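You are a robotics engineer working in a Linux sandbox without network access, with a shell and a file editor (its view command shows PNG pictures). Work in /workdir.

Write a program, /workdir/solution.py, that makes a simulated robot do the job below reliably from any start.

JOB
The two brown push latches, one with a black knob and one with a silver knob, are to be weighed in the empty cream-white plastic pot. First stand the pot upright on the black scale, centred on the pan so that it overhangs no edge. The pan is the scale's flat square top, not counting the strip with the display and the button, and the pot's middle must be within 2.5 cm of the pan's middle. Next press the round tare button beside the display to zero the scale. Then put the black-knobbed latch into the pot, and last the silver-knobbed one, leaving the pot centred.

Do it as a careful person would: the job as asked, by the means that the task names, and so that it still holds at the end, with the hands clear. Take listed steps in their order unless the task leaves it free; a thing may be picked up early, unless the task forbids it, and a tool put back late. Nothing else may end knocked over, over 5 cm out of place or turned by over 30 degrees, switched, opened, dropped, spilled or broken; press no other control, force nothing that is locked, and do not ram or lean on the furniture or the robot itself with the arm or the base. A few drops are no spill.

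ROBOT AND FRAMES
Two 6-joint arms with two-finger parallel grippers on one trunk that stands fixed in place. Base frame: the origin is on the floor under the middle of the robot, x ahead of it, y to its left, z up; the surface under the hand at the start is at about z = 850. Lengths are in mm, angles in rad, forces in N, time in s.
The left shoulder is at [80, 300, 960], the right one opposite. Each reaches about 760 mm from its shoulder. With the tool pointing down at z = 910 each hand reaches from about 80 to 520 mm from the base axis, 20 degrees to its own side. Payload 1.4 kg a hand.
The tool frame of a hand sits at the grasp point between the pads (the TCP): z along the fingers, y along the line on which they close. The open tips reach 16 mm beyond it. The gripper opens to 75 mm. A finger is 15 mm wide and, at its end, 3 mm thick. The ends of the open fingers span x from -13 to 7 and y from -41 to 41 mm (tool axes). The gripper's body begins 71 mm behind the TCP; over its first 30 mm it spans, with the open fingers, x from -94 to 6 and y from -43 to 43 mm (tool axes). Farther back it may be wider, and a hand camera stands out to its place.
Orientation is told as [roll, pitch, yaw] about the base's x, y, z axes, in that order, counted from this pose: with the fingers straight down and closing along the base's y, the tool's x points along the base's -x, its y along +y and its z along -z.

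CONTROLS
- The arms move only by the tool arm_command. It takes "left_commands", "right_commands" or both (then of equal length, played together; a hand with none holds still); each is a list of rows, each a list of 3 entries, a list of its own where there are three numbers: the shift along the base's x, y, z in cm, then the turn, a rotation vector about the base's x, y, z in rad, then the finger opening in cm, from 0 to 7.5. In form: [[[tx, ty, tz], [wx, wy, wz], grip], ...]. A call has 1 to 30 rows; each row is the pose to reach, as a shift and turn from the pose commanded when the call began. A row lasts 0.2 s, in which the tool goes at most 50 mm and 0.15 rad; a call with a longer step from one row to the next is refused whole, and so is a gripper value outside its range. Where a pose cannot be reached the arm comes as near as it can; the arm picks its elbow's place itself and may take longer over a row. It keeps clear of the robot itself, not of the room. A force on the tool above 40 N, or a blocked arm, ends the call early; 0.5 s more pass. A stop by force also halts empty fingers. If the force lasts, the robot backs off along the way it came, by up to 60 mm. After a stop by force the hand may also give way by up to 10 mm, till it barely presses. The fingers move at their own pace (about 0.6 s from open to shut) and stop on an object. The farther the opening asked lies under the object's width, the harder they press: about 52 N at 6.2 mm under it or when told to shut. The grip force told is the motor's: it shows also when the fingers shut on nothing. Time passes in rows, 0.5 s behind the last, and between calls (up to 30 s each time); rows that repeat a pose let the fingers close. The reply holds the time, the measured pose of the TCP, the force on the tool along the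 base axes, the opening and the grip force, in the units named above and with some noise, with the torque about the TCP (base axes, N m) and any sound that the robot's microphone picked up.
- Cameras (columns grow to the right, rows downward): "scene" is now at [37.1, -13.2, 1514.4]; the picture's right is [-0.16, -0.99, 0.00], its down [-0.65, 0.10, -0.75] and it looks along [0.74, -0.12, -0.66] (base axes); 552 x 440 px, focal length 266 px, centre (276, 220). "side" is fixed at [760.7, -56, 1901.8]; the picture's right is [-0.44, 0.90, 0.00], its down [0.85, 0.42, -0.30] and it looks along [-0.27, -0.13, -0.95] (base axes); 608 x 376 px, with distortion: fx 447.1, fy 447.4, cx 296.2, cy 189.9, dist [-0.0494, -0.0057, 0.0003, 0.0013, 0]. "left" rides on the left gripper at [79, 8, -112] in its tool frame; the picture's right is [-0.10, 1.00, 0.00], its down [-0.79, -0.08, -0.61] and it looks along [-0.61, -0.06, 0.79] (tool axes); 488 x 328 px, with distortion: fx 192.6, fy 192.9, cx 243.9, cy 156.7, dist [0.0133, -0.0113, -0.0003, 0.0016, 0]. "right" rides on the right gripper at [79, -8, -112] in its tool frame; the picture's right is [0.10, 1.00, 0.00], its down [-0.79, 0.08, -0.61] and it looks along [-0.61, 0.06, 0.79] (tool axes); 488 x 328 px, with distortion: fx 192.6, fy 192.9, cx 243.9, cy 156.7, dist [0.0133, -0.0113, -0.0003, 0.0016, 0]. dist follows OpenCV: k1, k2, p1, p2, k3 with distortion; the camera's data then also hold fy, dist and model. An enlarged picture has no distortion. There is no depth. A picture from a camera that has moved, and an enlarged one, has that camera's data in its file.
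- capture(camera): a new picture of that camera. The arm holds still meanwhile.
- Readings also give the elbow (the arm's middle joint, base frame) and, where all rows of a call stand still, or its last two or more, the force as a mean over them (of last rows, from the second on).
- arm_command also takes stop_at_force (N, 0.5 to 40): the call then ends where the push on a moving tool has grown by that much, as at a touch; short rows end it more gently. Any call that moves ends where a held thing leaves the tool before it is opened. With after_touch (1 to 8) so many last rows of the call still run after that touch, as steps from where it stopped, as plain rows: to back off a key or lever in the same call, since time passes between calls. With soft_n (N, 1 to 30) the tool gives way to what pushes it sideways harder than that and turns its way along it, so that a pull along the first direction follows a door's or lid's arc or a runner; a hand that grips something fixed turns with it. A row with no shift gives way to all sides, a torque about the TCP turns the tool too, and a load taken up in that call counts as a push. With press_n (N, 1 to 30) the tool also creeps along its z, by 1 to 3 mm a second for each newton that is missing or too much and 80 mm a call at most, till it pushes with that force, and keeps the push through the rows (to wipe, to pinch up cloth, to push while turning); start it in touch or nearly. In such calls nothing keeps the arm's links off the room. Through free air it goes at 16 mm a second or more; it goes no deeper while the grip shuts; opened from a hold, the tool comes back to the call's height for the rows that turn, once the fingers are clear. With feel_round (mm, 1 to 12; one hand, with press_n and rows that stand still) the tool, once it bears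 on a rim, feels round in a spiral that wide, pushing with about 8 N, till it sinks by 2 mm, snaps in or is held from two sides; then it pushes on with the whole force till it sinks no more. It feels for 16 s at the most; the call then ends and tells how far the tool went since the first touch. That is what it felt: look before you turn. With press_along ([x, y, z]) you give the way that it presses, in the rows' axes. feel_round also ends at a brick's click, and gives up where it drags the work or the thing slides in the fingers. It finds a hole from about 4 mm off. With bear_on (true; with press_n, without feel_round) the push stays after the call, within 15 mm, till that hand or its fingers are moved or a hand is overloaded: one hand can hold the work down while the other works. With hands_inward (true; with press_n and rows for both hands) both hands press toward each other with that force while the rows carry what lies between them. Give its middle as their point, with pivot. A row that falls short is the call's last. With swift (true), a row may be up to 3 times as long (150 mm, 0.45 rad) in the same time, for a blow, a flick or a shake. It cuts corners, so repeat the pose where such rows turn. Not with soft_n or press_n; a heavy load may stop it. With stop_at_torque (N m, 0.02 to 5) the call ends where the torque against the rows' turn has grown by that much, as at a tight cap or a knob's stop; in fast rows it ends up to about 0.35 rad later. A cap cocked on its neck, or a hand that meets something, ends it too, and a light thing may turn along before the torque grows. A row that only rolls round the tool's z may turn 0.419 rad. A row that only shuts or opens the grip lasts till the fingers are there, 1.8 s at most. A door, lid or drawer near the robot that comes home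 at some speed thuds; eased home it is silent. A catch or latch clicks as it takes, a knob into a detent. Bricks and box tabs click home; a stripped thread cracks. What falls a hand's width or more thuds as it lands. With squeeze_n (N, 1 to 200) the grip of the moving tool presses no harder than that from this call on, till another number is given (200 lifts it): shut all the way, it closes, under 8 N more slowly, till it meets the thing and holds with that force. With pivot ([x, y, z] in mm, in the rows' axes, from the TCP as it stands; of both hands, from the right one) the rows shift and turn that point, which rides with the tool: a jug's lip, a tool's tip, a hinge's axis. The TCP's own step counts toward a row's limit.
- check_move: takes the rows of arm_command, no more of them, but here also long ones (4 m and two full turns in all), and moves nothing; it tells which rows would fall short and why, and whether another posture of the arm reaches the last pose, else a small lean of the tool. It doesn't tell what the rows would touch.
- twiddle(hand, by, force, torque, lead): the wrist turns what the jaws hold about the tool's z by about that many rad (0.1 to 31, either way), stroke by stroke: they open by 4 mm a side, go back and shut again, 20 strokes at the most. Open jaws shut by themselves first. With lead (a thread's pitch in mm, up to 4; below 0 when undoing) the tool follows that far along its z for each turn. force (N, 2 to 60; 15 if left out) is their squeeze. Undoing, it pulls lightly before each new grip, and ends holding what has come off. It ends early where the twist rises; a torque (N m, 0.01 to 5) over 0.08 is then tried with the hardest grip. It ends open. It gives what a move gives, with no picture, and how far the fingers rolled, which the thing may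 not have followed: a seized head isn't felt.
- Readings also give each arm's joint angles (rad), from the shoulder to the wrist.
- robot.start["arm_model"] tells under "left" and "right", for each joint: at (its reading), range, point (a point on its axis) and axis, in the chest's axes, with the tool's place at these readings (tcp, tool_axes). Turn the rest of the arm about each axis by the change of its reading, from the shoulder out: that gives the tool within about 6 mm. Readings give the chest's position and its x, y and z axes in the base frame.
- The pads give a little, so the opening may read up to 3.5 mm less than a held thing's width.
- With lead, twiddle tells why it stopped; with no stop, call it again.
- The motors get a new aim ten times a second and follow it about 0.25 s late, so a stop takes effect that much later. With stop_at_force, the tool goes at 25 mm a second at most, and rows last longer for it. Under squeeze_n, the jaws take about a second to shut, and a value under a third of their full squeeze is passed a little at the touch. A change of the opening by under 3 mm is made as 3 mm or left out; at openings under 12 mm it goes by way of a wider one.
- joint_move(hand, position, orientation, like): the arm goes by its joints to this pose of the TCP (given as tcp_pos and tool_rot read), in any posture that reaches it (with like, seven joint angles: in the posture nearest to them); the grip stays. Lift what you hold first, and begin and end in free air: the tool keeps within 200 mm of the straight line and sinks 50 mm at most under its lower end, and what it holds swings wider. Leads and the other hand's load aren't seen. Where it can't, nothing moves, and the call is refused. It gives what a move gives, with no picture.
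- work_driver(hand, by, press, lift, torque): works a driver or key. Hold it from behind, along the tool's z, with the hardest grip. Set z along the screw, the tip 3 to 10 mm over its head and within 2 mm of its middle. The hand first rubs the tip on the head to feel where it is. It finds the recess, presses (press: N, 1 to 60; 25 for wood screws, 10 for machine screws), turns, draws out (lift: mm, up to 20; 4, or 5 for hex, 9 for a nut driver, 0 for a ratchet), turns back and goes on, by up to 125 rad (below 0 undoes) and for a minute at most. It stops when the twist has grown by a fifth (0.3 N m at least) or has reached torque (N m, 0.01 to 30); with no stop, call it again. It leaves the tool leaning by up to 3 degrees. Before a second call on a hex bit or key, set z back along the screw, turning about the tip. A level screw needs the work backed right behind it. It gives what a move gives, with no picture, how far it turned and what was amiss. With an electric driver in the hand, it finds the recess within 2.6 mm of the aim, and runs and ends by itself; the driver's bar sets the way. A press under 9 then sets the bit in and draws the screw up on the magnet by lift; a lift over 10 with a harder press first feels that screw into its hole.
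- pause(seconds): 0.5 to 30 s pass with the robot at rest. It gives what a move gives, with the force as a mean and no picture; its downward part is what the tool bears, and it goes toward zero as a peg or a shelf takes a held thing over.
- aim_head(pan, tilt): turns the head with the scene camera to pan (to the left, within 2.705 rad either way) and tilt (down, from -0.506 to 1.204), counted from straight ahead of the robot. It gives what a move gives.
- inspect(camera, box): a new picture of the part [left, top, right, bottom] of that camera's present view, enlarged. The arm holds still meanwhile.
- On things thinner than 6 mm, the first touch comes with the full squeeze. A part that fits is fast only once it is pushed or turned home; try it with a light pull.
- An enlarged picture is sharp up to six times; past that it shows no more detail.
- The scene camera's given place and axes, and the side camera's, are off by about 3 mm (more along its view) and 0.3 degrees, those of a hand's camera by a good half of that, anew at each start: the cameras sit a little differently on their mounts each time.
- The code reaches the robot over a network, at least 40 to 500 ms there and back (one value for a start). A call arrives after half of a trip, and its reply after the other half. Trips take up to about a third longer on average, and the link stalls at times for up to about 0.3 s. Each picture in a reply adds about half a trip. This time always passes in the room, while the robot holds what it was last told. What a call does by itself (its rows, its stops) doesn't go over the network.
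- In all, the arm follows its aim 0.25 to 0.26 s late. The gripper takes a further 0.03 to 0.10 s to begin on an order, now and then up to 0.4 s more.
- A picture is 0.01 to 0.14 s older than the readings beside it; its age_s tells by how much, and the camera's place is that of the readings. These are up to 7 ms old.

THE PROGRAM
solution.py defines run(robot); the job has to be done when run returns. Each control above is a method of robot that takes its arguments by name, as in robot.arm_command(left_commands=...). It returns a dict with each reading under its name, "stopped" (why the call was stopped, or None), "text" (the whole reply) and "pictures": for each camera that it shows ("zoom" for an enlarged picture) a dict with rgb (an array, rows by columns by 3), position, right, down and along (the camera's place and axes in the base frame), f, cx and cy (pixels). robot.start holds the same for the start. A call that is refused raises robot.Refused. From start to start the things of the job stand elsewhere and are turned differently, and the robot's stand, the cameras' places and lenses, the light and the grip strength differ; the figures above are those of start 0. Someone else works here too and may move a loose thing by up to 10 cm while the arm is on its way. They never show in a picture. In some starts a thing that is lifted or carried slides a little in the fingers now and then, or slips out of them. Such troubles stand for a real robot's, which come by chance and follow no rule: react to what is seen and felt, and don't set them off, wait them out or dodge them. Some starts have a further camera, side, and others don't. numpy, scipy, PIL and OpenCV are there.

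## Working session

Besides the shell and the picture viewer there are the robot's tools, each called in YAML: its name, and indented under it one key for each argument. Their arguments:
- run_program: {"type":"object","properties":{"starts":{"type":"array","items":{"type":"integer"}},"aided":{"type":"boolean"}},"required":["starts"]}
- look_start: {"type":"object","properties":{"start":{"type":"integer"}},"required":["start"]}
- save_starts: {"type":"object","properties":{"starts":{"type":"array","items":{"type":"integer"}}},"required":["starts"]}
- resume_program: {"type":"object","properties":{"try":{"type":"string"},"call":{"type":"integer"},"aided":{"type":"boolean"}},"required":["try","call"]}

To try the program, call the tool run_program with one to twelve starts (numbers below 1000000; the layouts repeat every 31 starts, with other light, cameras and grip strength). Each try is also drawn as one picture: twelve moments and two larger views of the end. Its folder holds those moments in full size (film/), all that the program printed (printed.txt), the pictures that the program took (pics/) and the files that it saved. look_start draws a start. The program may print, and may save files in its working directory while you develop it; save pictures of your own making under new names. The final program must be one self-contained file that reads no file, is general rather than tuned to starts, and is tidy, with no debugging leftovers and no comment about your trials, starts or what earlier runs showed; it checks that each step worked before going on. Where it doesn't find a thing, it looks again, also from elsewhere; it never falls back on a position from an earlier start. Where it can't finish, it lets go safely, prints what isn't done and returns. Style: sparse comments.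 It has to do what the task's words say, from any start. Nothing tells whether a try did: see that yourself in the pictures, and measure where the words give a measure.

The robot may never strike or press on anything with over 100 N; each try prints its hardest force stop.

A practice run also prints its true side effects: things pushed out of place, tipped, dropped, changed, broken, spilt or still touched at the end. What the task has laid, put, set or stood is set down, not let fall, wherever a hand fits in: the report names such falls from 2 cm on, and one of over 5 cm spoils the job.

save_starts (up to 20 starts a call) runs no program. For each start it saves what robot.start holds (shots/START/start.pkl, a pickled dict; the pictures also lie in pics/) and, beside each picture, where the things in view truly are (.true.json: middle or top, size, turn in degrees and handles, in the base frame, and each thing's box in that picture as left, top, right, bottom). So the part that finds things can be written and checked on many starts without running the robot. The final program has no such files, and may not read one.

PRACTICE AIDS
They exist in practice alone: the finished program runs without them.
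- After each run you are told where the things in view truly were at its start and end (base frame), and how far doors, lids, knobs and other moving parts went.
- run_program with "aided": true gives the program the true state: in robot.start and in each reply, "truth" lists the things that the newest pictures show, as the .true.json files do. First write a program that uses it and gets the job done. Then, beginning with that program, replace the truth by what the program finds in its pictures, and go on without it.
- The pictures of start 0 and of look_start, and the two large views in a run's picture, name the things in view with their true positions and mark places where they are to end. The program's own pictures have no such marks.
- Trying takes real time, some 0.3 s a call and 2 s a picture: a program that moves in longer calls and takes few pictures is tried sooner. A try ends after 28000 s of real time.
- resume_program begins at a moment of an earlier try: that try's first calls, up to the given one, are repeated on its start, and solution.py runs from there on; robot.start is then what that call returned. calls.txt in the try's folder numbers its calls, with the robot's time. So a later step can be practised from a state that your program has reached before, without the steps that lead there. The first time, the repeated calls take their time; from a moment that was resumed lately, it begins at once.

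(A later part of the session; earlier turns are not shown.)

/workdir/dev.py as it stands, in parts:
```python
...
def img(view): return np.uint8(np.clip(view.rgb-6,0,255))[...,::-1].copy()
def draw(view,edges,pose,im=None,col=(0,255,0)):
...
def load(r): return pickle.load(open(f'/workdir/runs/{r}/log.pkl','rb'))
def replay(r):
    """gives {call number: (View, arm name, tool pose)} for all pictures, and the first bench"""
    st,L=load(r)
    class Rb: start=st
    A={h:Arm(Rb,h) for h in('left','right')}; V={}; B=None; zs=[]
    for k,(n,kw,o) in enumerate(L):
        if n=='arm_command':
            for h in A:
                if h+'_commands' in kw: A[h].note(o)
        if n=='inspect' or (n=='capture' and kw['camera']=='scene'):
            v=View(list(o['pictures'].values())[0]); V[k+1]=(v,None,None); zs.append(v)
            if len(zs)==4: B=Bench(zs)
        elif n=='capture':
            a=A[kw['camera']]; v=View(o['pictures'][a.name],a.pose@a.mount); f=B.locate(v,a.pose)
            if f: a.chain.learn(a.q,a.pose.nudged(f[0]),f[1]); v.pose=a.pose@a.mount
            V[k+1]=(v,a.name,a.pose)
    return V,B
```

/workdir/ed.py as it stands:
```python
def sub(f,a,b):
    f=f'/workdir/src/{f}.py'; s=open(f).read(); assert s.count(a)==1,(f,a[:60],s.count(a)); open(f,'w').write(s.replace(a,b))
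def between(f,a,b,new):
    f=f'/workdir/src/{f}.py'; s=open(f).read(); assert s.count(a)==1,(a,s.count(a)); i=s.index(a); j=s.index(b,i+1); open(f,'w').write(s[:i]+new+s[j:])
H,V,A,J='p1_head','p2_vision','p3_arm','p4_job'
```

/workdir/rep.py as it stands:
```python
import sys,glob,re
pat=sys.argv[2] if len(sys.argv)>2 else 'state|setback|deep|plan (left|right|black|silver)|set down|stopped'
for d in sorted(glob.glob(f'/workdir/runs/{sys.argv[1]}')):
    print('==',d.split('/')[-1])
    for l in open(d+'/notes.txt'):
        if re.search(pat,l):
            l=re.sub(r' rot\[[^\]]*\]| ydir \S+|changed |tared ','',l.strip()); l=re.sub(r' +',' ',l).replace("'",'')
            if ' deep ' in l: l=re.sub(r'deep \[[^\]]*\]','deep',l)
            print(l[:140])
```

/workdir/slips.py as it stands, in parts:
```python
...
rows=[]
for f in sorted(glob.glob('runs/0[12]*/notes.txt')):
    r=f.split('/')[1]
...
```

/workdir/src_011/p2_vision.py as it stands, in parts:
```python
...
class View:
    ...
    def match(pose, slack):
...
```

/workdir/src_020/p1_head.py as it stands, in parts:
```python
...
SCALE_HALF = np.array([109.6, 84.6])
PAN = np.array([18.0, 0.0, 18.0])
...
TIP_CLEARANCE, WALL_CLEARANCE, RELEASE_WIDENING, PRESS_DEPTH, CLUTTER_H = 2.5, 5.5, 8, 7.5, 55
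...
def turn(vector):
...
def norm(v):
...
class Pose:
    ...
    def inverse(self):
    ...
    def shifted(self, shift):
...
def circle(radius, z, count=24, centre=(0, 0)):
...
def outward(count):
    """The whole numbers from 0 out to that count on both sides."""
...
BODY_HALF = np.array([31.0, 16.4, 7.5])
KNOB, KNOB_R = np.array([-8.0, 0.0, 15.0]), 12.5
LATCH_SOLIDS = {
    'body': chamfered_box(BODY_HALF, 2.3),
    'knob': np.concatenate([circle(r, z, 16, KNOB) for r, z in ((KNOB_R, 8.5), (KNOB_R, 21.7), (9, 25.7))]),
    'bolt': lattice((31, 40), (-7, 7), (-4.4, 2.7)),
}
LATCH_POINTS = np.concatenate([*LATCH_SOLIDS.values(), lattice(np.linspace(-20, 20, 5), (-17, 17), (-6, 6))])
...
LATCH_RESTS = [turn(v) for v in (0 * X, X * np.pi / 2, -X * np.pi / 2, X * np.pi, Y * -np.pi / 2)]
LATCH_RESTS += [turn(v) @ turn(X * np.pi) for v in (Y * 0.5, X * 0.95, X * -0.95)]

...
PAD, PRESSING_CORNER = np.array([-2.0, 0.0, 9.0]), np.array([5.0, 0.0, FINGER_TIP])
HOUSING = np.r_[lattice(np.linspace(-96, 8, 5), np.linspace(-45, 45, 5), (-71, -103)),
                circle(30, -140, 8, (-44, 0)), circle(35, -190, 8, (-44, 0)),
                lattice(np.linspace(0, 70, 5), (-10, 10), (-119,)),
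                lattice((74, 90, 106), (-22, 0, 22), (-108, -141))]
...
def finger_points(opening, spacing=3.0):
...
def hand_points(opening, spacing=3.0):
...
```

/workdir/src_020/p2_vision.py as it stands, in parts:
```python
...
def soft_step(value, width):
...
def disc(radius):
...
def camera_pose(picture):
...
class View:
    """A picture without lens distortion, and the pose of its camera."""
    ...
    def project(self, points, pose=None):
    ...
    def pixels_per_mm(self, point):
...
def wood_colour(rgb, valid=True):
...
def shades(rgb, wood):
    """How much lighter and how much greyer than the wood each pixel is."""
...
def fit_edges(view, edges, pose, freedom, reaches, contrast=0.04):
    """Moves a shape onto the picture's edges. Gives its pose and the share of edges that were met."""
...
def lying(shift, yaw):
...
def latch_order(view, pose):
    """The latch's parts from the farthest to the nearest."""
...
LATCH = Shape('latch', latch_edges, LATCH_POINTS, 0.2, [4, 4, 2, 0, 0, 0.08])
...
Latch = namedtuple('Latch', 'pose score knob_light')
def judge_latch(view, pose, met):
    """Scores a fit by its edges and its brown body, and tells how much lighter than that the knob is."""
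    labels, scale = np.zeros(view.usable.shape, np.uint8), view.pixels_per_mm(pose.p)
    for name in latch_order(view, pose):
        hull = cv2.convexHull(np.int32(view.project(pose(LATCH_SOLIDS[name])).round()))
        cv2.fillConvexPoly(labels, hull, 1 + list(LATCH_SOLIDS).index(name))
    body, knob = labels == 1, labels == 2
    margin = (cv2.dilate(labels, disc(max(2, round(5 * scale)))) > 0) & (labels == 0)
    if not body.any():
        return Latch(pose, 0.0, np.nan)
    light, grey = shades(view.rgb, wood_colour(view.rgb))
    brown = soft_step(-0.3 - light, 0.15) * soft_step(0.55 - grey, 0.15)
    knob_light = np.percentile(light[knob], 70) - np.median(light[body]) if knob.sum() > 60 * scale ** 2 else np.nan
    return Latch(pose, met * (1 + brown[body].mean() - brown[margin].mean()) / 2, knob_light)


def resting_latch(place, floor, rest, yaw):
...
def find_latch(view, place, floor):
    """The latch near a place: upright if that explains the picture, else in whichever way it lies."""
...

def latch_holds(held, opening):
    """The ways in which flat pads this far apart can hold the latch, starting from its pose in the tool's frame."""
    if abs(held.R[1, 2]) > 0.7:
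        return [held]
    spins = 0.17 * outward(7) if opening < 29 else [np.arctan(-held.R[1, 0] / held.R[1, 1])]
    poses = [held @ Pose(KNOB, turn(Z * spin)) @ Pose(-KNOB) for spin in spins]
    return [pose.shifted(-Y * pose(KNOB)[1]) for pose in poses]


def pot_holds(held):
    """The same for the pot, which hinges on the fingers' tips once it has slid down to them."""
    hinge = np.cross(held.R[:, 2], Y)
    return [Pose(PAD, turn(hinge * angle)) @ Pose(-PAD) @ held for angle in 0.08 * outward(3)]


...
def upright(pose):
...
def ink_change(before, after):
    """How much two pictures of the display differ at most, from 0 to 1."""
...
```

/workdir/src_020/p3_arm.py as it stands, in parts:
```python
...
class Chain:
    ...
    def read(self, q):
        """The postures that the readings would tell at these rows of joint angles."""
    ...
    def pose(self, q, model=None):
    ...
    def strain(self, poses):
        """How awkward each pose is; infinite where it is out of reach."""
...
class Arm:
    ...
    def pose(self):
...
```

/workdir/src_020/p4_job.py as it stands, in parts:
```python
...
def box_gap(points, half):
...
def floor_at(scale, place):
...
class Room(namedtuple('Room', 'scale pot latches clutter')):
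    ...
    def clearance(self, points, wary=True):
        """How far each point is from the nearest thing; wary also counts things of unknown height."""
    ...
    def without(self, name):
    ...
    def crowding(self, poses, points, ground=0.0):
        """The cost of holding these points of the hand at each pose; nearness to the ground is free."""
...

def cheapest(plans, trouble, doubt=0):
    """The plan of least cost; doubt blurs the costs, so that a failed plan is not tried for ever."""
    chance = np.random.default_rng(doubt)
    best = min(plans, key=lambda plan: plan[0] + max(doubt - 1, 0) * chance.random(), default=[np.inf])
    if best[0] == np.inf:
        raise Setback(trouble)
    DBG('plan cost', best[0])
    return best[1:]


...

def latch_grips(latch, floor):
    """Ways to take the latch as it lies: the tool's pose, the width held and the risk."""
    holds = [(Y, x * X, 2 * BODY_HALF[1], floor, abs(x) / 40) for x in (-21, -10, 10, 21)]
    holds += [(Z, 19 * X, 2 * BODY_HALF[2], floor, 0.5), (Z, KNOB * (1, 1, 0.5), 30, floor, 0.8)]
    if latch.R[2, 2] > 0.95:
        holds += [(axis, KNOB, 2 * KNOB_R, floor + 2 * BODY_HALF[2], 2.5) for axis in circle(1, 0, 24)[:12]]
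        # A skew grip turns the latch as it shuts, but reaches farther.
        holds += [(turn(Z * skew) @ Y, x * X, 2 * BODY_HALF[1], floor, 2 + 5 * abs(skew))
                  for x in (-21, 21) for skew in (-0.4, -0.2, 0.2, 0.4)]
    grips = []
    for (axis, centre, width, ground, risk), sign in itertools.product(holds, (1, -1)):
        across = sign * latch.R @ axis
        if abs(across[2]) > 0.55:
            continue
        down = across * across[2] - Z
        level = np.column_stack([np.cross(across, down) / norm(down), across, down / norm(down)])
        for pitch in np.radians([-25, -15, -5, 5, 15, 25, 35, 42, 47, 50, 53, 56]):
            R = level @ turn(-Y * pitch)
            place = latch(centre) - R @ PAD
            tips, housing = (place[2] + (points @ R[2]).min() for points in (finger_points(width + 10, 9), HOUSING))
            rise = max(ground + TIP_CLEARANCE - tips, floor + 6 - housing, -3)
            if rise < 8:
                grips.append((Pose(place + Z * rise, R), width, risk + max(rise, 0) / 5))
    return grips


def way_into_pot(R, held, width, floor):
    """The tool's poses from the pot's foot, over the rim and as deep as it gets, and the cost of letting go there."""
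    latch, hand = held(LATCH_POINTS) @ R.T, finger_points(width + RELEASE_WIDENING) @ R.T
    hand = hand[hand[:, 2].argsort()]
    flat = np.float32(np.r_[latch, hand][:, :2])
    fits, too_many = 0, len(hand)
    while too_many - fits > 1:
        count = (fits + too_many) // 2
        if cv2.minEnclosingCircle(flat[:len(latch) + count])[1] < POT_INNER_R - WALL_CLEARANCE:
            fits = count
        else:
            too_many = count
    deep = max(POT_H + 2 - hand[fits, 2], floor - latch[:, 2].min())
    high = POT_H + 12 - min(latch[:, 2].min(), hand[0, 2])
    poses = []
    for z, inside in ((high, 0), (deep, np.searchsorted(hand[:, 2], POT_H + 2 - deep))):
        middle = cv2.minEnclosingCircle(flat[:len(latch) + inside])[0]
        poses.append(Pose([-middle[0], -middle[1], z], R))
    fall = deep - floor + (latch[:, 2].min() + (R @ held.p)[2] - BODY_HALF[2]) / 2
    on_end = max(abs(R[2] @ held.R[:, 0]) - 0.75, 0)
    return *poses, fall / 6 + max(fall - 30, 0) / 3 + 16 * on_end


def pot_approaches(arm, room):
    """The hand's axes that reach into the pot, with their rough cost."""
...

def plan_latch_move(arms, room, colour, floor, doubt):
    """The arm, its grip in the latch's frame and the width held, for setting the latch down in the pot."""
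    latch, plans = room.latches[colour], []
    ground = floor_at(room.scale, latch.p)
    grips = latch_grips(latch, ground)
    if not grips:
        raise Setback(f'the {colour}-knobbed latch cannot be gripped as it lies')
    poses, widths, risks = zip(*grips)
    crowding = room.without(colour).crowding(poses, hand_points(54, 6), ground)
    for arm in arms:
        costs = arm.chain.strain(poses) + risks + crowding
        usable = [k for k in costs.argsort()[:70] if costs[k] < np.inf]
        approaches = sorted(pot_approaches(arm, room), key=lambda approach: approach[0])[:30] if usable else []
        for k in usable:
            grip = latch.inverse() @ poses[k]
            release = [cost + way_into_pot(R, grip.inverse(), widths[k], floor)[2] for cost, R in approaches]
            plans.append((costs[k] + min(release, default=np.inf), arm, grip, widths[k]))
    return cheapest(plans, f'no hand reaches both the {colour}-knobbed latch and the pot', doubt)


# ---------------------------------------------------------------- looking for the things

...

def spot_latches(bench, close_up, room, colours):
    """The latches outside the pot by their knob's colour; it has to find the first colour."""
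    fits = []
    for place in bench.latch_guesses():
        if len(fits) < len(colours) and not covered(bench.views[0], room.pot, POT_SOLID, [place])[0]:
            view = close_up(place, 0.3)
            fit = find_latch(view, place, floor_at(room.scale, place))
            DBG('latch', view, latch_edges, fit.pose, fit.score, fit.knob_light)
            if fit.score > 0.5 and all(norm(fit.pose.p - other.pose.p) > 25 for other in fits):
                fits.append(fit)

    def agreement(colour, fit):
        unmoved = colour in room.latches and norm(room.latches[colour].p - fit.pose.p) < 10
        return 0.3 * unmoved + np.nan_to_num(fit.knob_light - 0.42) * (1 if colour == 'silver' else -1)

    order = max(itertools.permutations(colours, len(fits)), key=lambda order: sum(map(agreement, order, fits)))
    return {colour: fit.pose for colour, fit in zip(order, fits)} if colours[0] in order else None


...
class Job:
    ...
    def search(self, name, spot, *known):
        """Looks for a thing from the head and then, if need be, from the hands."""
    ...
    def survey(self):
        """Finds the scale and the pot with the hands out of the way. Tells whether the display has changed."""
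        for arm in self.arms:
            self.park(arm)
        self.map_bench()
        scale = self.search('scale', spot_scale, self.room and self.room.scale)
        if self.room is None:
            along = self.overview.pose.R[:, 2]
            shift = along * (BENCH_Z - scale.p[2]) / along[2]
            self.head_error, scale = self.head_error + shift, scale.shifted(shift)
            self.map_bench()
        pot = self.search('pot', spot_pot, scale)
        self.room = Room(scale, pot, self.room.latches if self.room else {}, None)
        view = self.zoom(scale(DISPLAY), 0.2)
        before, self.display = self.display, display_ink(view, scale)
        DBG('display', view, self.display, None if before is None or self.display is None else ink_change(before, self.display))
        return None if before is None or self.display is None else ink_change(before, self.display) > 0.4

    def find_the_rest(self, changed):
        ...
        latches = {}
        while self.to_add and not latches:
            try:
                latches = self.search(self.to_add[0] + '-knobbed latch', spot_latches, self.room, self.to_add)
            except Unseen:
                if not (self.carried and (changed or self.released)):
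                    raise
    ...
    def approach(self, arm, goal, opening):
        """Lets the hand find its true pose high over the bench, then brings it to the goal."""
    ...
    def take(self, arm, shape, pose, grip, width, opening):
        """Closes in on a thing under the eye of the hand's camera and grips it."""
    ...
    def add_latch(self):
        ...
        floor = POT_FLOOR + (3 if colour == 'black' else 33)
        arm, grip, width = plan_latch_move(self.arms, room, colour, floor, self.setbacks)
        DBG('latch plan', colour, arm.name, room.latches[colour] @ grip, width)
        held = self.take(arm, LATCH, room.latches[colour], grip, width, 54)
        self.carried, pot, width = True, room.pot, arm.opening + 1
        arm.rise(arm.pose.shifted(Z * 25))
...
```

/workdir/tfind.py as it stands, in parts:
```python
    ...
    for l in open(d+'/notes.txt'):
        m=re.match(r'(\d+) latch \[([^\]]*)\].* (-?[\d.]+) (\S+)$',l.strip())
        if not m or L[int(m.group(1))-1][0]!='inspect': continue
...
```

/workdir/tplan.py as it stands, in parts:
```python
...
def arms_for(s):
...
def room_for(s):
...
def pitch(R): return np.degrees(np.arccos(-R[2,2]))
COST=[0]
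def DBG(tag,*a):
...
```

```bash
cd /workdir && cat tplan.py summ.py; cat > tcol.py <<'E'
from dev import *
import re,os
def P(p,rv): return Pose(np.array(p.split(),float),turn(np.radians(np.array(rv.split(),float))))
C=[]
for d in sorted(glob.glob('runs/0[12]*')):
    r=d.split('/')[-1]
    if r[:3] in('010','014','015','016'): continue
    st,L=load(r); N=open(d+'/notes.txt').read().split('\n'); seen=set(); V=None
    sc=[re.match(r'\d+ scale \[([^\]]*)\]',l) for l in N]; z=float([m for m in sc if m][0].group(1).split()[2])
    al=View([o for n,kw,o in L if n=='capture'][0]['pictures']['scene']).pose.R[:,2]; sh=al*(850-z)/al[2]
    for l in N:
        m=re.match(r'(\d+) latch \[([^\]]*)\].* (-?[\d.]+) (\S+)$',l.strip())
        if not m or float(m.group(3))<.33: continue
        k=int(m.group(1)); p=np.array(m.group(2).split(),float); head=L[k-1][0]=='inspect'; key=(head,*np.round(p[:2]/25))
        if key in seen: continue
        seen.add(key)
        if head: pic=L[k-1][2]['pictures']['zoom']; v=View(pic,camera_pose(pic).shifted(sh))
        else:
            if V is None: V,B=replay(r)
            v=V[k][0]; v.pose=v.pose.shifted(sh)
        fit=find_latch(v,np.r_[p[:2],850],868. if 874<p[2]<877 or p[2]>885 else 850.)
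        c=v.project(fit.pose.p).astype(int); s=v.pixels_per_mm(fit.pose.p); h=int(55*s)
        lo=np.maximum(c-h,0); w=v.__dict__|{'pose':(v.pose.p,v.pose.R),'rgb':np.uint8(v.rgb-6),'usable':np.uint8(v.usable)}
        C.append((r[:3]+':'+r[9:],k,head,w,(fit.pose.p,fit.pose.R),fit.score))
pickle.dump(C,open('/tmp/col.pkl','wb')); print(len(C))
E
time python tcol.py
```

```text
from dev import *
import sys
def arms_for(s):
    st=pickle.load(open(f'shots/{s}/start.pkl','rb'))
    class Rb: start=st
    return [Arm(Rb,'left'),Arm(Rb,'right')]
def room_for(s):
    T=truth(s); g=lambda n:[t for t in T if t['name']==n]
    sc=g('parts scale pan')[0]; scale=Pose([*sc['top'][:2],850],turn(Z*np.radians(sc['yaw']+90)))@Pose([-18,0,0])
    pot=Pose([*g('plastic pot')[0]['centre'][:2],850])
    ls=sorted(g('push latch'),key=lambda t:-t['centre'][1])
    L={c:Pose([*t['centre'][:2],857.5],turn(Z*np.radians(t['yaw']))) for c,t in zip(('black','silver'),ls)}
    cl=np.ones((701,1401),np.uint8)
    for t in g('charging socket'):
        u=Bench.pixel(np.array(t['centre'])); cv2.circle(cl,tuple(np.int32(u)),26,0,-1)
    return Room(scale,pot,L,cv2.distanceTransform(cl,cv2.DIST_L2,3))
def pitch(R): return np.degrees(np.arccos(-R[2,2]))
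COST=[0]
def DBG(tag,*a):
    if tag=='plan cost': COST[0]=a[0]
import dev; dev.DBG=DBG
if __name__=='__main__':
  for s in map(int,sys.argv[1:]) if sys.argv[1:] else range(31):
    A=arms_for(s); room=room_for(s); out='%2d '%s; t=time.time()
    try:
        arm,grip,fr,_=plan_pot_move(A,room,Pose(room.scale(PAN)),0); out+='pot %s p%2.0f c%.1f'%(arm.name[0],pitch(grip.R),COST[0])
    except Setback: out+='POT FAIL'
    room=room._replace(pot=Pose(room.scale(PAN)))
    try:
        arm,p=plan_press(A,room,0); out+=' | btn %s p%2.0f c%.1f gap %2.0f'%(arm.name[0],pitch(p.R),COST[0],room._replace(scale=Pose()).clearance(p(hand_points(0))[p(hand_points(0))[:,2]>890],False).min())
    except Setback: out+=' BTN FAIL'
    for c,fl in (('black',8),('silver',38)):
        try:
            arm,grip,w=plan_latch_move(A,room,c,fl,0); cc=COST[0]
            h,d,f=way_into_pot(plan_release(arm,room.without(c),grip.inverse(),w,fl),grip.inverse(),w,fl)
            out+=' | %s %s w%.0f p%2.0f c%4.1f rel p%2.0f fall %2.0f low %2.0f'%(c[0],arm.name[0],w,pitch((room.latches[c]@grip).R),cc,pitch(d.R),f,(d@grip.inverse())(LATCH_POINTS)[:,2].min()-5)
        except Setback: out+=' | %s FAIL'%c
        room=room.without(c)
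    print(out,'t%.0f'%(time.time()-t),flush=True)
import pickle, json, glob, os, sys
def truth(s):
    th={}
    for f in sorted(glob.glob(f'shots/{s}/pics/*.true.json')):
        for t in json.load(open(f))['things']:
            c=t.get('centre') or t.get('top')
            th[(t['name'],tuple(c) if c else None)]=t
    return list(th.values())
if __name__=='__main__':
  for s in range(40):
    d=pickle.load(open(f'shots/{s}/start.pkl','rb'))
    print('==',s,list(d['pictures']),d['head pan, tilt'],d['chest position'],d['left_tcp_pos'],d['right_tcp_pos'],d['pictures']['scene']['rgb'].shape,d['pictures']['scene']['f'], d['pictures']['left']['f'])
    for t in sorted(truth(s),key=lambda t:t['name']):
        print('   ',t['name'],t.get('centre') or t.get('top'),t.get('size'),t.get('yaw'),t.get('tilt',''))
205
real	2m42.248s
user	2m42.133s
sys	0m3.250s
```

```bash
cd /workdir && cat > tcol2.py <<'E'
from dev import *
C=pickle.load(open('/tmp/col.pkl','rb')); rows=[]; tiles=[]
for name,k,head,w,(p,R),score in C:
    v=View.__new__(View); v.__dict__=dict(w); v.pose=Pose(*w['pose']); v.rgb=np.float32(w['rgb'])+6; v.usable=np.float32(w['usable']); pose=Pose(p,R)
    labels=np.zeros(v.usable.shape,np.uint8); s=v.pixels_per_mm(p)
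    for n in latch_order(v,pose): cv2.fillConvexPoly(labels,cv2.convexHull(np.int32(v.project(pose(LATCH_SOLIDS[n])).round())),1+list(LATCH_SOLIDS).index(n))
    body=labels==1; light,grey=shades(v.rgb,wood_colour(v.rgb))
    if not body.any(): continue
    brown=soft_step(-0.3-light,0.15)*soft_step(0.55-grey,0.15)
    met=fit_edges(v,latch_edges,pose,lying(.1,.001),(1.5,),0.08)[1]; sc=judge_latch(v,pose,met).score
    rows.append((sc,brown[body].mean(),np.median(grey[body]),np.median(light[body]),met,s))
    if sc<.66 or not head:
        c=v.project(p); h=50*s; im=cv2.warpAffine(img(v),np.array([[75/h,0,75-c[0]*75/h],[0,75/h,75-c[1]*75/h]]),(150,150))
        cv2.putText(im,'%s %d %s'%(name,k,'' if head else 'H'),(2,12),0,0.42,(0,255,255),1); cv2.putText(im,'s%.2f b%.2f g%.2f'%rows[-1][:3],(2,146),0,0.45,(255,255,0),1); tiles.append((sc,im))
r=np.array(rows); good=r[r[:,0]>=.66]; print(len(r),len(good),np.percentile(good,[0,5,50,95,100],axis=0).round(2).tolist())
tiles=[t for _,t in sorted(tiles,key=lambda t:-t[0])][:40]; tiles+=[0*tiles[0]]*(-len(tiles)%10)
cv2.imwrite('v/a.png',np.vstack([np.hstack(tiles[k:k+10]) for k in range(0,len(tiles),10)]))
E
python tcol2.py
```

```text
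205 178 [[0.66, 0.92, -0.25, -1.02, 0.83, 0.59], [0.68, 0.96, -0.16, -0.94, 0.86, 1.42], [0.76, 0.98, -0.06, -0.83, 0.94, 1.69], [0.85, 0.99, 0.04, -0.73, 0.99, 2.16], [0.88, 0.99, 0.12, -0.59, 1.0, 2.26]]
```

View /workdir/v/a.png

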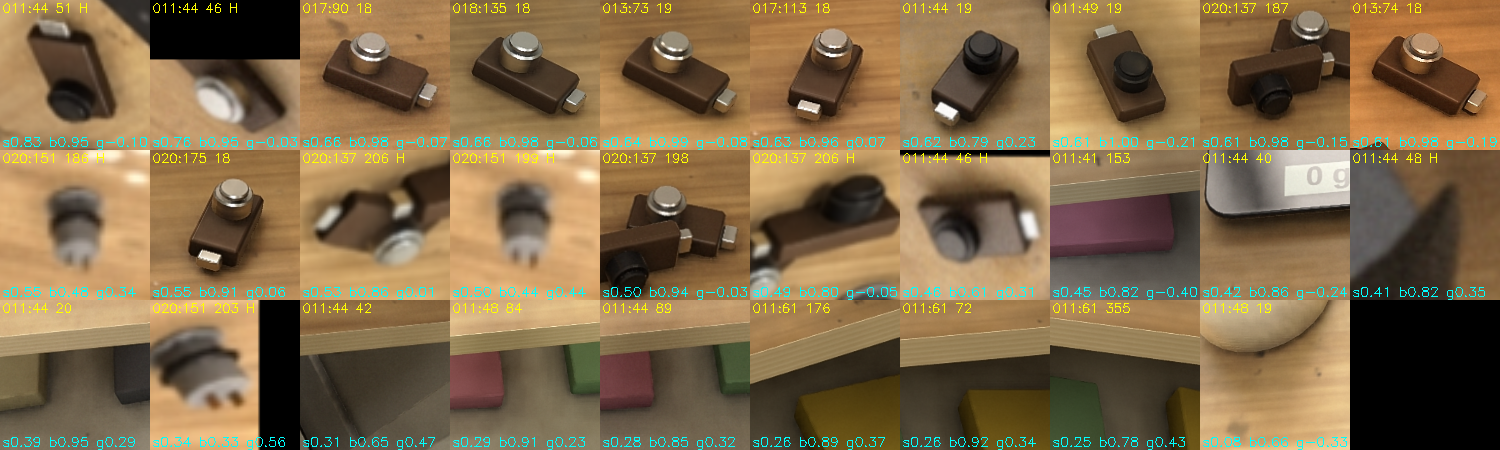

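```bash
cd /workdir && python rep.py 020_start175 'state|setback|^[0-9]+ latch \[' | head -24; cat > tcol3.py <<'E'
from dev import *
C=pickle.load(open('/tmp/col.pkl','rb')); rows=[]; tiles=[]
for name,k,head,w,(p,R),score in C:
    v=View.__new__(View); v.__dict__=dict(w); v.pose=Pose(*w['pose']); v.rgb=np.float32(w['rgb'])+6; v.usable=np.float32(w['usable']); pose=Pose(p,R)
    labels=np.zeros(v.usable.shape,np.uint8); s=v.pixels_per_mm(p)
    for n in latch_order(v,pose): cv2.fillConvexPoly(labels,cv2.convexHull(np.int32(v.project(pose(LATCH_SOLIDS[n])).round())),1+list(LATCH_SOLIDS).index(n))
    body=labels==1; light,grey=shades(v.rgb,wood_colour(v.rgb))
    if not body.any() or score>.69: continue
    margin = (cv2.dilate(labels, disc(max(2, round(5 * s)))) > 0) & (labels == 0)
    brown=soft_step(-0.3-light,0.15)*soft_step(0.55-grey,0.15)
    lighter=soft_step(light-np.median(light[body])-0.2,0.15)
    met=fit_edges(v,latch_edges,pose,lying(.1,.001),(1.5,),0.08)[1]; b=brown[body].mean()
    rows.append((met*b*(1+lighter[margin].mean())/2,name,k,'' if head else 'H','old %.2f met %.2f b %.2f m %.2f l %.2f'%(score,met,b,brown[margin].mean(),lighter[margin].mean())))
    if name in('020:175','013:74','011:49'):
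        im=draw(v,latch_edges,pose); c=v.project(p).astype(int); tiles.append(cv2.resize(im[c[1]-80:c[1]+80,c[0]-80:c[0]+80],(400,400)))
for r in sorted(rows,reverse=True): print('%.2f'%r[0],*r[1:])
cv2.imwrite('v/a.png',np.hstack(tiles))
E
python tcol3.py | tail -32
```

```text
== 020_start175
18 latch [ 742.8 -227.6 857.5] 0.58 0.90
19 latch [ 420.5 -174.7 857.5] 0.72 0.02
19 state inf [-118.5 276.3] None False [black, silver]
56 latch [ 742.5 -228.3 857.5] 0.56 0.92
57 latch [ 420.7 -174.5 857.5] 0.65 0.00
57 state 5.08 [ 3.5 -3.7] None False [black, silver]
83 latch [ 742.5 -228.3 857.5] 0.56 0.93
84 latch [479.7 -24.2 857.5] 0.26 -0.38
85 latch [ 420.4 -174.7 857.5] 0.71 0.01
85 state 51.34 [-49.4 -13.9] True True [black, silver]
116 latch [ 742.5 -228.3 857.5] 0.54 0.93
117 latch [ 420.7 -174.5 857.5] 0.63 0.01
117 state 4.09 [ 1.5 -3.8] True False [black, silver]
141 latch [ 742.5 -228.3 857.5] 0.56 0.91
142 latch [ 420.6 -174.6 857.5] 0.65 0.01
142 state 4.09 [ 1.5 -3.8] False True [black, silver]
182 latch [ 742.6 -228.4 857.5] 0.57 0.92
182 state 5.99 [ 5.8 -1.4] True True [silver]
221 state 5.56 [ 5.4 -1.3] True True []
0.77 017:90 18  old 0.66 met 0.87 b 0.98 m 0.46 l 0.82
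0.77 012:67 19  old 0.68 met 0.88 b 0.98 m 0.45 l 0.78
0.77 018:144 18  old 0.68 met 0.86 b 0.98 m 0.37 l 0.84
0.77 020:141 18  old 0.67 met 0.85 b 0.98 m 0.42 l 0.86
0.77 011:48 18  old 0.68 met 0.86 b 0.98 m 0.39 l 0.84
0.77 013:79 18  old 0.66 met 0.85 b 0.98 m 0.42 l 0.84
0.75 018:135 18  old 0.68 met 0.82 b 0.98 m 0.36 l 0.88
0.75 020:137 187  old 0.62 met 0.93 b 0.98 m 0.68 l 0.64
0.71 019:134 18  old 0.68 met 0.89 b 0.96 m 0.45 l 0.67
0.71 013:78 19  old 0.68 met 0.85 b 0.97 m 0.39 l 0.73
0.70 017:113 18  old 0.63 met 0.79 b 0.96 m 0.37 l 0.84
0.67 013:74 18  old 0.61 met 0.72 b 0.98 m 0.30 l 0.89
0.57 011:44 19  old 0.61 met 0.88 b 0.79 m 0.37 l 0.65
0.55 020:175 18  old 0.55 met 0.72 b 0.91 m 0.38 l 0.68
0.54 020:137 206 H old 0.52 met 0.71 b 0.86 m 0.35 l 0.77
0.54 011:44 48 H old 0.41 met 0.73 b 0.82 m 0.70 l 0.79
0.53 020:137 198  old 0.50 met 0.67 b 0.94 m 0.46 l 0.69
0.53 020:137 206 H old 0.48 met 0.72 b 0.80 m 0.45 l 0.85
0.43 011:44 20  old 0.39 met 0.57 b 0.95 m 0.56 l 0.61
0.40 011:44 40  old 0.43 met 0.50 b 0.86 m 0.18 l 0.87
0.37 011:41 153  old 0.49 met 0.63 b 0.82 m 0.40 l 0.41
0.37 020:151 186 H old 0.58 met 0.81 b 0.48 m 0.11 l 0.90
0.35 011:44 46 H old 0.47 met 0.70 b 0.61 m 0.32 l 0.64
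0.32 020:151 199 H old 0.50 met 0.75 b 0.44 m 0.10 l 0.92
0.30 011:48 84  old 0.30 met 0.46 b 0.91 m 0.65 l 0.39
0.29 011:61 72  old 0.27 met 0.41 b 0.92 m 0.64 l 0.53
0.28 011:61 176  old 0.27 met 0.42 b 0.89 m 0.66 l 0.48
0.26 011:44 89  old 0.31 met 0.44 b 0.85 m 0.56 l 0.40
0.24 011:44 42  old 0.31 met 0.45 b 0.65 m 0.27 l 0.62
0.20 011:61 355  old 0.25 met 0.36 b 0.78 m 0.40 l 0.46
0.16 020:151 203 H old 0.33 met 0.57 b 0.33 m 0.14 l 0.71
0.06 011:48 19  old 0.09 met 0.15 b 0.66 m 0.50 l 0.27
```

View /workdir/v/a.png

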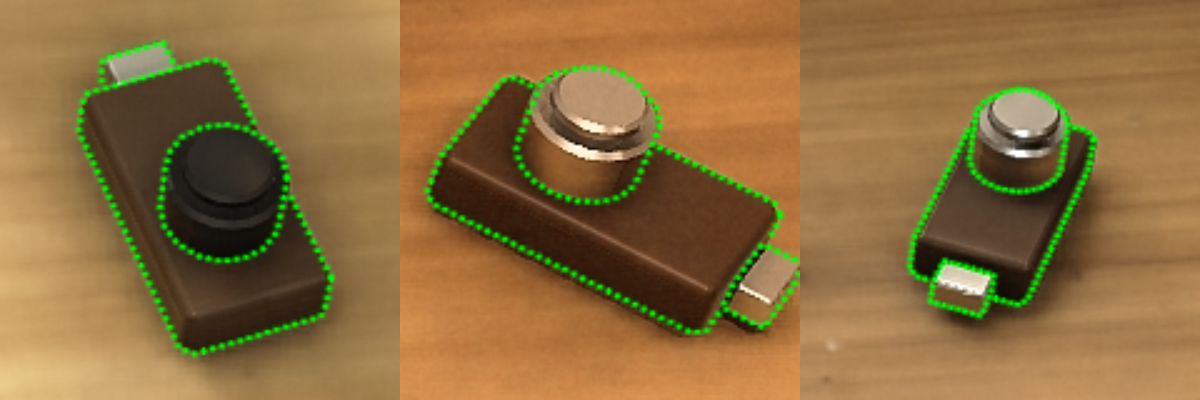

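```bash
cd /workdir && python - <<'E'
from ed import *
sub(V,"""    return Latch(pose, met * (1 + brown[body].mean() - brown[margin].mean()) / 2, knob_light)
""","""    inside, outside = brown[body].mean(), brown[margin].mean()
    return Latch(pose, met * min(inside / 0.7, 1) ** 2 * (1 + inside - outside) / 2, knob_light)
""")
sub(J,"ink_change(before, self.display) > 0.4","ink_change(before, self.display) > 0.27")
sub(J,"def spot_latches(bench, close_up, room, colours):","def spot_latches(bench, close_up, room, colours, least):")
sub(J,"if fit.score > 0.5 and all(","if fit.score > least and all(")
sub(J,"""                latches = self.search(self.to_add[0] + '-knobbed latch', spot_latches, self.room, self.to_add)
""","""                least = 0.6 if self.released else 0.48
                latches = self.search(self.to_add[0] + '-knobbed latch', spot_latches, self.room, self.to_add, least)
""")
E
cat > tmc.py <<'E'
from tplan import *
import os
def scenario(seed):
    g=np.random.default_rng(seed); s=int(g.integers(31)); room=room_for(s); room=room._replace(pot=Pose(room.scale(PAN)+np.r_[g.normal(0,4,2),0]))
    c='black' if g.random()<.5 else 'silver'
    if c=='silver': room=room.without('black')
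    while True:
        o=room.latches[c].p; kind=g.choice(['moved','slip','near'],p=[.35,.45,.2])
        if kind=='moved': a=g.uniform(0,6.3); p=o+g.uniform(40,100)*np.array([np.cos(a),np.sin(a),0]); rest=0; yaw=np.arctan2(*room.latches[c].R[1::-1,0])
        else:
            p=o+g.uniform(0,.8)*(room.pot.p-o)+g.normal(0,35,3); rest=int(g.choice(8,p=[.5,.14,.14,.06,.02,.06,.04,.04])); yaw=g.uniform(0,6.3)
            if kind=='near':
                if c=='silver': continue
                a=g.uniform(0,6.3); p=room.latches['silver'].p+g.uniform(35,60)*np.array([np.cos(a),np.sin(a),0])
        fl=floor_at(room.scale,p); L=resting_latch(p,fl,LATCH_RESTS[rest],yaw); pts=L(LATCH_POINTS)
        if fl>860 and box_gap(room.scale.inverse()(L.p)[:2],SCALE_HALF)>-12: continue
        q=pts.copy(); q[:,2]=np.maximum(q[:,2],fl+6)
        if room.without(c).clearance(q).min()<1 or L.p[0]<330: continue
        return s,c,kind,rest,room._replace(latches=room.latches|{c:L})
if __name__=='__main__':
    a,b=map(int,sys.argv[1:3]); seeds=list(map(int,sys.argv[3:])) or range(a,b); n=0
    for seed in seeds:
        s,c,kind,rest,room=scenario(seed); A=arms_for(s); L=room.latches[c]; fl=8 if c=='black' else 38
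        q=L(LATCH_POINTS); q[:,2]=np.maximum(q[:,2],floor_at(room.scale,L.p)+30)
        try:
            out=plan_latch_move(A,room,c,fl,0); n+=1
            if sys.argv[3:]: print(seed,'ok',out[0].name,'w%.0f p%.0f c%.1f'%(out[2],pitch((L@out[1]).R),COST[0]))
        except Setback as e:
            o=[norm((x.p-L.p)[:2]) for k,x in room.latches.items() if k!=c]
            print(seed,'L%d'%s,c,kind,'rest',rest,L.p.round(),'reach',[round(norm((L.p-x.chain.points[0])[:2])) for x in A],'pot',[round(norm((room.pot.p-x.chain.points[0])[:2])) for x in A],'other',np.round(o),'scale %.0f pot %.0f'%(box_gap(room.scale.inverse()(L.p)[:2],SCALE_HALF),norm((L.p-room.pot.p)[:2])-49),flush=True)
    print('ok',n,'of',len(seeds))
E
export OMP_NUM_THREADS=1 OPENBLAS_NUM_THREADS=1; (python tmc.py 0 120 > /tmp/mc0 2>&1 & python tmc.py 120 240 > /tmp/mc1 2>&1; wait); cat /tmp/mc0 /tmp/mc1
```

```text
0 L26 black near rest 6 [ 782. -344.  873.] reach [968, 724] pot [657, 567] other [56.] scale 194 pot 269
10 L24 black slip rest 6 [ 542. -278.  873.] reach [753, 483] pot [663, 560] other [195.] scale 92 pot 129
15 L28 black slip rest 7 [ 551. -197.  873.] reach [699, 502] pot [724, 676] other [195.] scale 63 pot 149
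26 L26 silver moved rest 0 [ 795. -361.  858.] reach [988, 738] pot [647, 557] other [] scale 215 pot 299
27 L0 black near rest 6 [ 693. -452.  873.] reach [983, 651] pot [689, 493] other [57.] scale 181 pot 251
30 L3 silver slip rest 7 [ 609. -273.  873.] reach [794, 550] pot [690, 555] other [] scale 52 pot 85
41 L20 silver moved rest 0 [ 786. -308.  858.] reach [947, 726] pot [604, 612] other [] scale 255 pot 324
42 L2 silver moved rest 0 [ 761. -520.  858.] reach [1079, 735] pot [715, 536] other [] scale 258 pot 328
70 L20 silver moved rest 0 [ 781. -223.  858.] reach [890, 725] pot [598, 610] other [] scale 178 pot 257
72 L29 black slip rest 6 [598. -13. 891.] reach [622, 609] pot [677, 718] other [275.] scale -26 pot 60
74 L6 silver slip rest 7 [ 645. -221.  873.] reach [784, 591] pot [679, 636] other [] scale 87 pot 125
83 L23 black slip rest 2 [ 543. -168.  885.] reach [672, 501] pot [663, 562] other [279.] scale -20 pot 29
102 L13 black near rest 2 [ 557. -139.  867.] reach [663, 523] pot [540, 609] other [50.] scale 116 pot 156
104 L21 black slip rest 5 [ 617. -328.  873.] reach [839, 558] pot [690, 553] other [65.] scale 104 pot 139
107 L3 silver slip rest 3 [ 581. -325.  876.] reach [813, 522] pot [679, 546] other [] scale 104 pot 139
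109 L17 black slip rest 7 [ 423. -101.  873.] reach [541, 414] pot [562, 574] other [262.] scale 28 pot 115
113 L8 silver slip rest 3 [ 637. -327.  876.] reach [852, 578] pot [742, 596] other [] scale 80 pot 115
116 L7 silver slip rest 1 [ 667. -435.  867.] reach [954, 622] pot [760, 531] other [] scale 100 pot 155
119 L13 black slip rest 7 [499. -93. 873.] reach [589, 485] pot [542, 603] other [90.] scale 70 pot 110
ok 101 of 120
132 L26 silver slip rest 6 [ 657. -273.  873.] reach [827, 597] pot [664, 565] other [] scale 93 pot 135
179 L30 black slip rest 6 [ 454. -169.  873.] reach [613, 415] pot [713, 677] other [261.] scale 116 pot 216
182 L24 black slip rest 7 [ 488. -278.  873.] reach [719, 428] pot [663, 570] other [232.] scale 92 pot 162
186 L0 silver slip rest 3 [ 602. -387.  876.] reach [875, 549] pot [684, 489] other [] scale 105 pot 157
192 L25 black slip rest 7 [494. -57. 891.] reach [562, 498] pot [620, 605] other [210.] scale -34 pot 59
196 L7 silver moved rest 0 [ 751. -544.  858.] reach [1091, 732] pot [761, 533] other [] scale 220 pot 290
197 L28 silver moved rest 0 [ 762. -401.  858.] reach [993, 710] pot [718, 677] other [] scale 267 pot 312
201 L9 silver slip rest 6 [ 514. -151.  873.] reach [640, 478] pot [562, 554] other [] scale 67 pot 95
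206 L16 black near rest 5 [ 670. -397.  873.] reach [926, 618] pot [622, 518] other [57.] scale 212 pot 278
214 L0 silver moved rest 0 [ 741. -540.  858.] reach [1081, 722] pot [687, 491] other [] scale 281 pot 353
225 L26 black slip rest 6 [ 486. -138.  891.] reach [611, 456] pot [659, 559] other [316.] scale -26 pot 54
228 L20 black slip rest 7 [ 452. -177.  873.] reach [617, 411] pot [605, 613] other [289.] scale 100 pot 182
230 L18 silver slip rest 5 [561. -14. 891.] reach [591, 577] pot [625, 670] other [] scale -21 pot 45
238 L20 silver moved rest 0 [ 822. -230.  858.] reach [928, 765] pot [593, 606] other [] scale 209 pot 294
ok 106 of 120
```

```bash
cd /workdir && python - <<'E'
from ed import *
sub(H,"(Y * 0.5, X * 0.95, X * -0.95)","(Y * 0.5, X * 1.35, X * -1.35)")
between(J,'def latch_grips(','def way_into_pot(','''def latch_grips(latch, floor):
    """Ways to take the latch as it lies."""
    holds = [(latch.R @ Y, x * X, 2 * BODY_HALF[1], floor, abs(x) / 40) for x in (-21, -10, 10, 21)]
    holds += [(latch.R @ Z, 19 * X, 2 * BODY_HALF[2], floor, 0.5), (latch.R @ Z, KNOB * (1, 1, 0.6), 33, floor, 0.8)]
    # A skew or canted grip turns the latch as it shuts, but reaches farther.
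    twists = [(Z, skew) for skew in (-0.4, -0.2, 0.2, 0.4)]
    if not upright(latch):
        twists += [(Z, -0.6), (Z, 0.6)] + [(latch.R @ X, cant) for cant in (-0.5, -0.25, 0.25, 0.5)]
    holds += [(turn(about * angle) @ axis, centre, width, ground, 2 + 5 * abs(angle))
              for axis, centre, width, ground, _ in holds if abs(centre[0]) > 15 for about, angle in twists]
    if upright(latch):
        holds += [(axis, KNOB, 2 * KNOB_R, floor + 2 * BODY_HALF[2], 3.5) for axis in circle(1, 0, 24)[:12]]
    grips = []
    for (axis, centre, width, ground, risk), sign in itertools.product(holds, (1, -1)):
        across = sign * axis
        if abs(across[2]) > 0.55:
            continue
        down = across * across[2] - Z
        level = np.756column_stack([np.cross(across, down) / norm(down), across, down / norm(down)])
        for opening, tightness in ((width + 22, 0), (width + 12, 2 + risk)):
            fingers = finger_points(opening, 9)
            for pitch in np.radians([-25, -15, -5, 5, 15, 25, 35, 42, 47, 50, 53, 56]):
                R = level @ turn(-Y * pitch)
                place = latch(centre) - R @ PAD
                tips, housing = (place[2] + (points @ R[2]).min() for points in (fingers, HOUSING))
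                rise = max(ground + TIP_CLEARANCE - tips, floor + 6 - housing, -3)
                if rise < 8:
                    grips.append(Grip(Pose(place + Z * rise, R), width, opening, risk + tightness + max(rise, 0) / 5))
    return grips


'''.replace('np.756','np.'))
between(J,'def plan_latch_move(','# ---------------------------------------------------------------- looking','''def plan_latch_move(arms, room, colour, floor, doubt):
    """The arm and its grip, in the latch's frame, for setting the latch down in the pot."""
    latch, others, plans = room.latches[colour], room.without(colour), []
    ground = floor_at(room.scale, latch.p)
    grips = latch_grips(latch, ground)
    hands = {opening: hand_points(opening, 6) for opening in {grip.opening for grip in grips}}
    risks = [grip.risk + others.crowding([grip.pose], hands[grip.opening], ground)[0] for grip in grips]
    for arm in arms if grips else []:
        costs = arm.chain.strain([grip.pose for grip in grips]) + risks
        usable = [k for k in costs.argsort()[:90] if costs[k] < np.inf]
        approaches = sorted(pot_approaches(arm, room), key=lambda approach: approach[0])[:30] if usable else []
        for k in usable:
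            grip = grips[k]._replace(pose=latch.inverse() @ grips[k].pose)
            release = [cost + way_into_pot(R, grip.pose.inverse(), grip.width, floor)[2] for cost, R in approaches]
            plans.append((costs[k] + min(release, default=np.inf), arm, grip))
    return cheapest(plans, f'no hand reaches both the {colour}-knobbed latch and the pot', doubt)


''')
sub(J,"""def cheapest(plans""","""Grip = namedtuple('Grip', 'pose width opening risk')


def cheapest(plans""")
sub(J,"""        arm, grip, width = plan_latch_move(self.arms, room, colour, floor, self.setbacks)
        DBG('latch plan', colour, arm.name, room.latches[colour] @ grip, width)
        held = self.take(arm, LATCH, room.latches[colour], grip, width, 54)
""","""        arm, grip = plan_latch_move(self.arms, room, colour, floor, self.setbacks)
        DBG('latch plan', colour, arm.name, room.latches[colour] @ grip.pose, 'risk', grip.risk, grip.opening, float(grip.width))
        held = self.take(arm, LATCH, room.latches[colour], grip.pose, grip.width, grip.opening)
""")
between(V,'def latch_holds(','def pot_holds(','''def latch_holds(held, opening):
    """The ways in which flat pads this far apart can hold the latch, starting from its pose in the tool's frame."""
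    faces = np.r_[held.R.T[1:], -held.R.T[1:]]
    squared = Pose(PAD, turn(np.cross(faces[faces[:, 1].argmax()], Y))) @ Pose(-PAD) @ held
    if abs(held.R[1, 2]) > 0.7:
        return [squared]
    spun = [held @ Pose(KNOB, turn(Z * spin)) @ Pose(-KNOB) for spin in 0.17 * outward(7)]
    return [pose.shifted(-Y * pose(KNOB)[1]) for pose in (spun if opening < 29 else [squared])]


''')
E
sed -i "s/arm,grip,w=plan_latch_move(A,room,c,fl,0); cc=COST\[0\]/arm,G=plan_latch_move(A,room,c,fl,0); cc=COST[0]; grip,w=G.pose,G.width/" tplan.py
sed -i "s/(out\[2\],pitch((L@out\[1\]).R),COST\[0\])/(out[1].width,pitch((L@out[1].pose).R),COST[0])/" tmc.py
export OMP_NUM_THREADS=1 OPENBLAS_NUM_THREADS=1; time (python tmc.py 0 120 > /tmp/mc0 2>&1 & python tmc.py 120 240 > /tmp/mc1 2>&1; wait); cat /tmp/mc0 /tmp/mc1
```

```text
0 L26 black near rest 6 [ 782. -344.  868.] reach [968, 724] pot [657, 567] other [56.] scale 194 pot 269
26 L26 silver moved rest 0 [ 795. -361.  858.] reach [988, 738] pot [647, 557] other [] scale 215 pot 299
41 L20 silver moved rest 0 [ 786. -308.  858.] reach [947, 726] pot [604, 612] other [] scale 255 pot 324
42 L2 silver moved rest 0 [ 761. -520.  858.] reach [1079, 735] pot [715, 536] other [] scale 258 pot 328
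70 L20 silver moved rest 0 [ 781. -223.  858.] reach [890, 725] pot [598, 610] other [] scale 178 pot 257
ok 115 of 120
161 L30 black near rest 6 [ 708. -341.  868.] reach [912, 650] pot [715, 687] other [48.] scale 218 pot 260
196 L7 silver moved rest 0 [ 751. -544.  858.] reach [1091, 732] pot [761, 533] other [] scale 220 pot 290
197 L28 silver moved rest 0 [ 762. -401.  858.] reach [993, 710] pot [718, 677] other [] scale 267 pot 312
214 L0 silver moved rest 0 [ 741. -540.  858.] reach [1081, 722] pot [687, 491] other [] scale 281 pot 353
238 L20 silver moved rest 0 [ 822. -230.  858.] reach [928, 765] pot [593, 606] other [] scale 209 pot 294
ok 115 of 120
real	3m57.851s
user	7m47.249s
sys	0m0.233s
```

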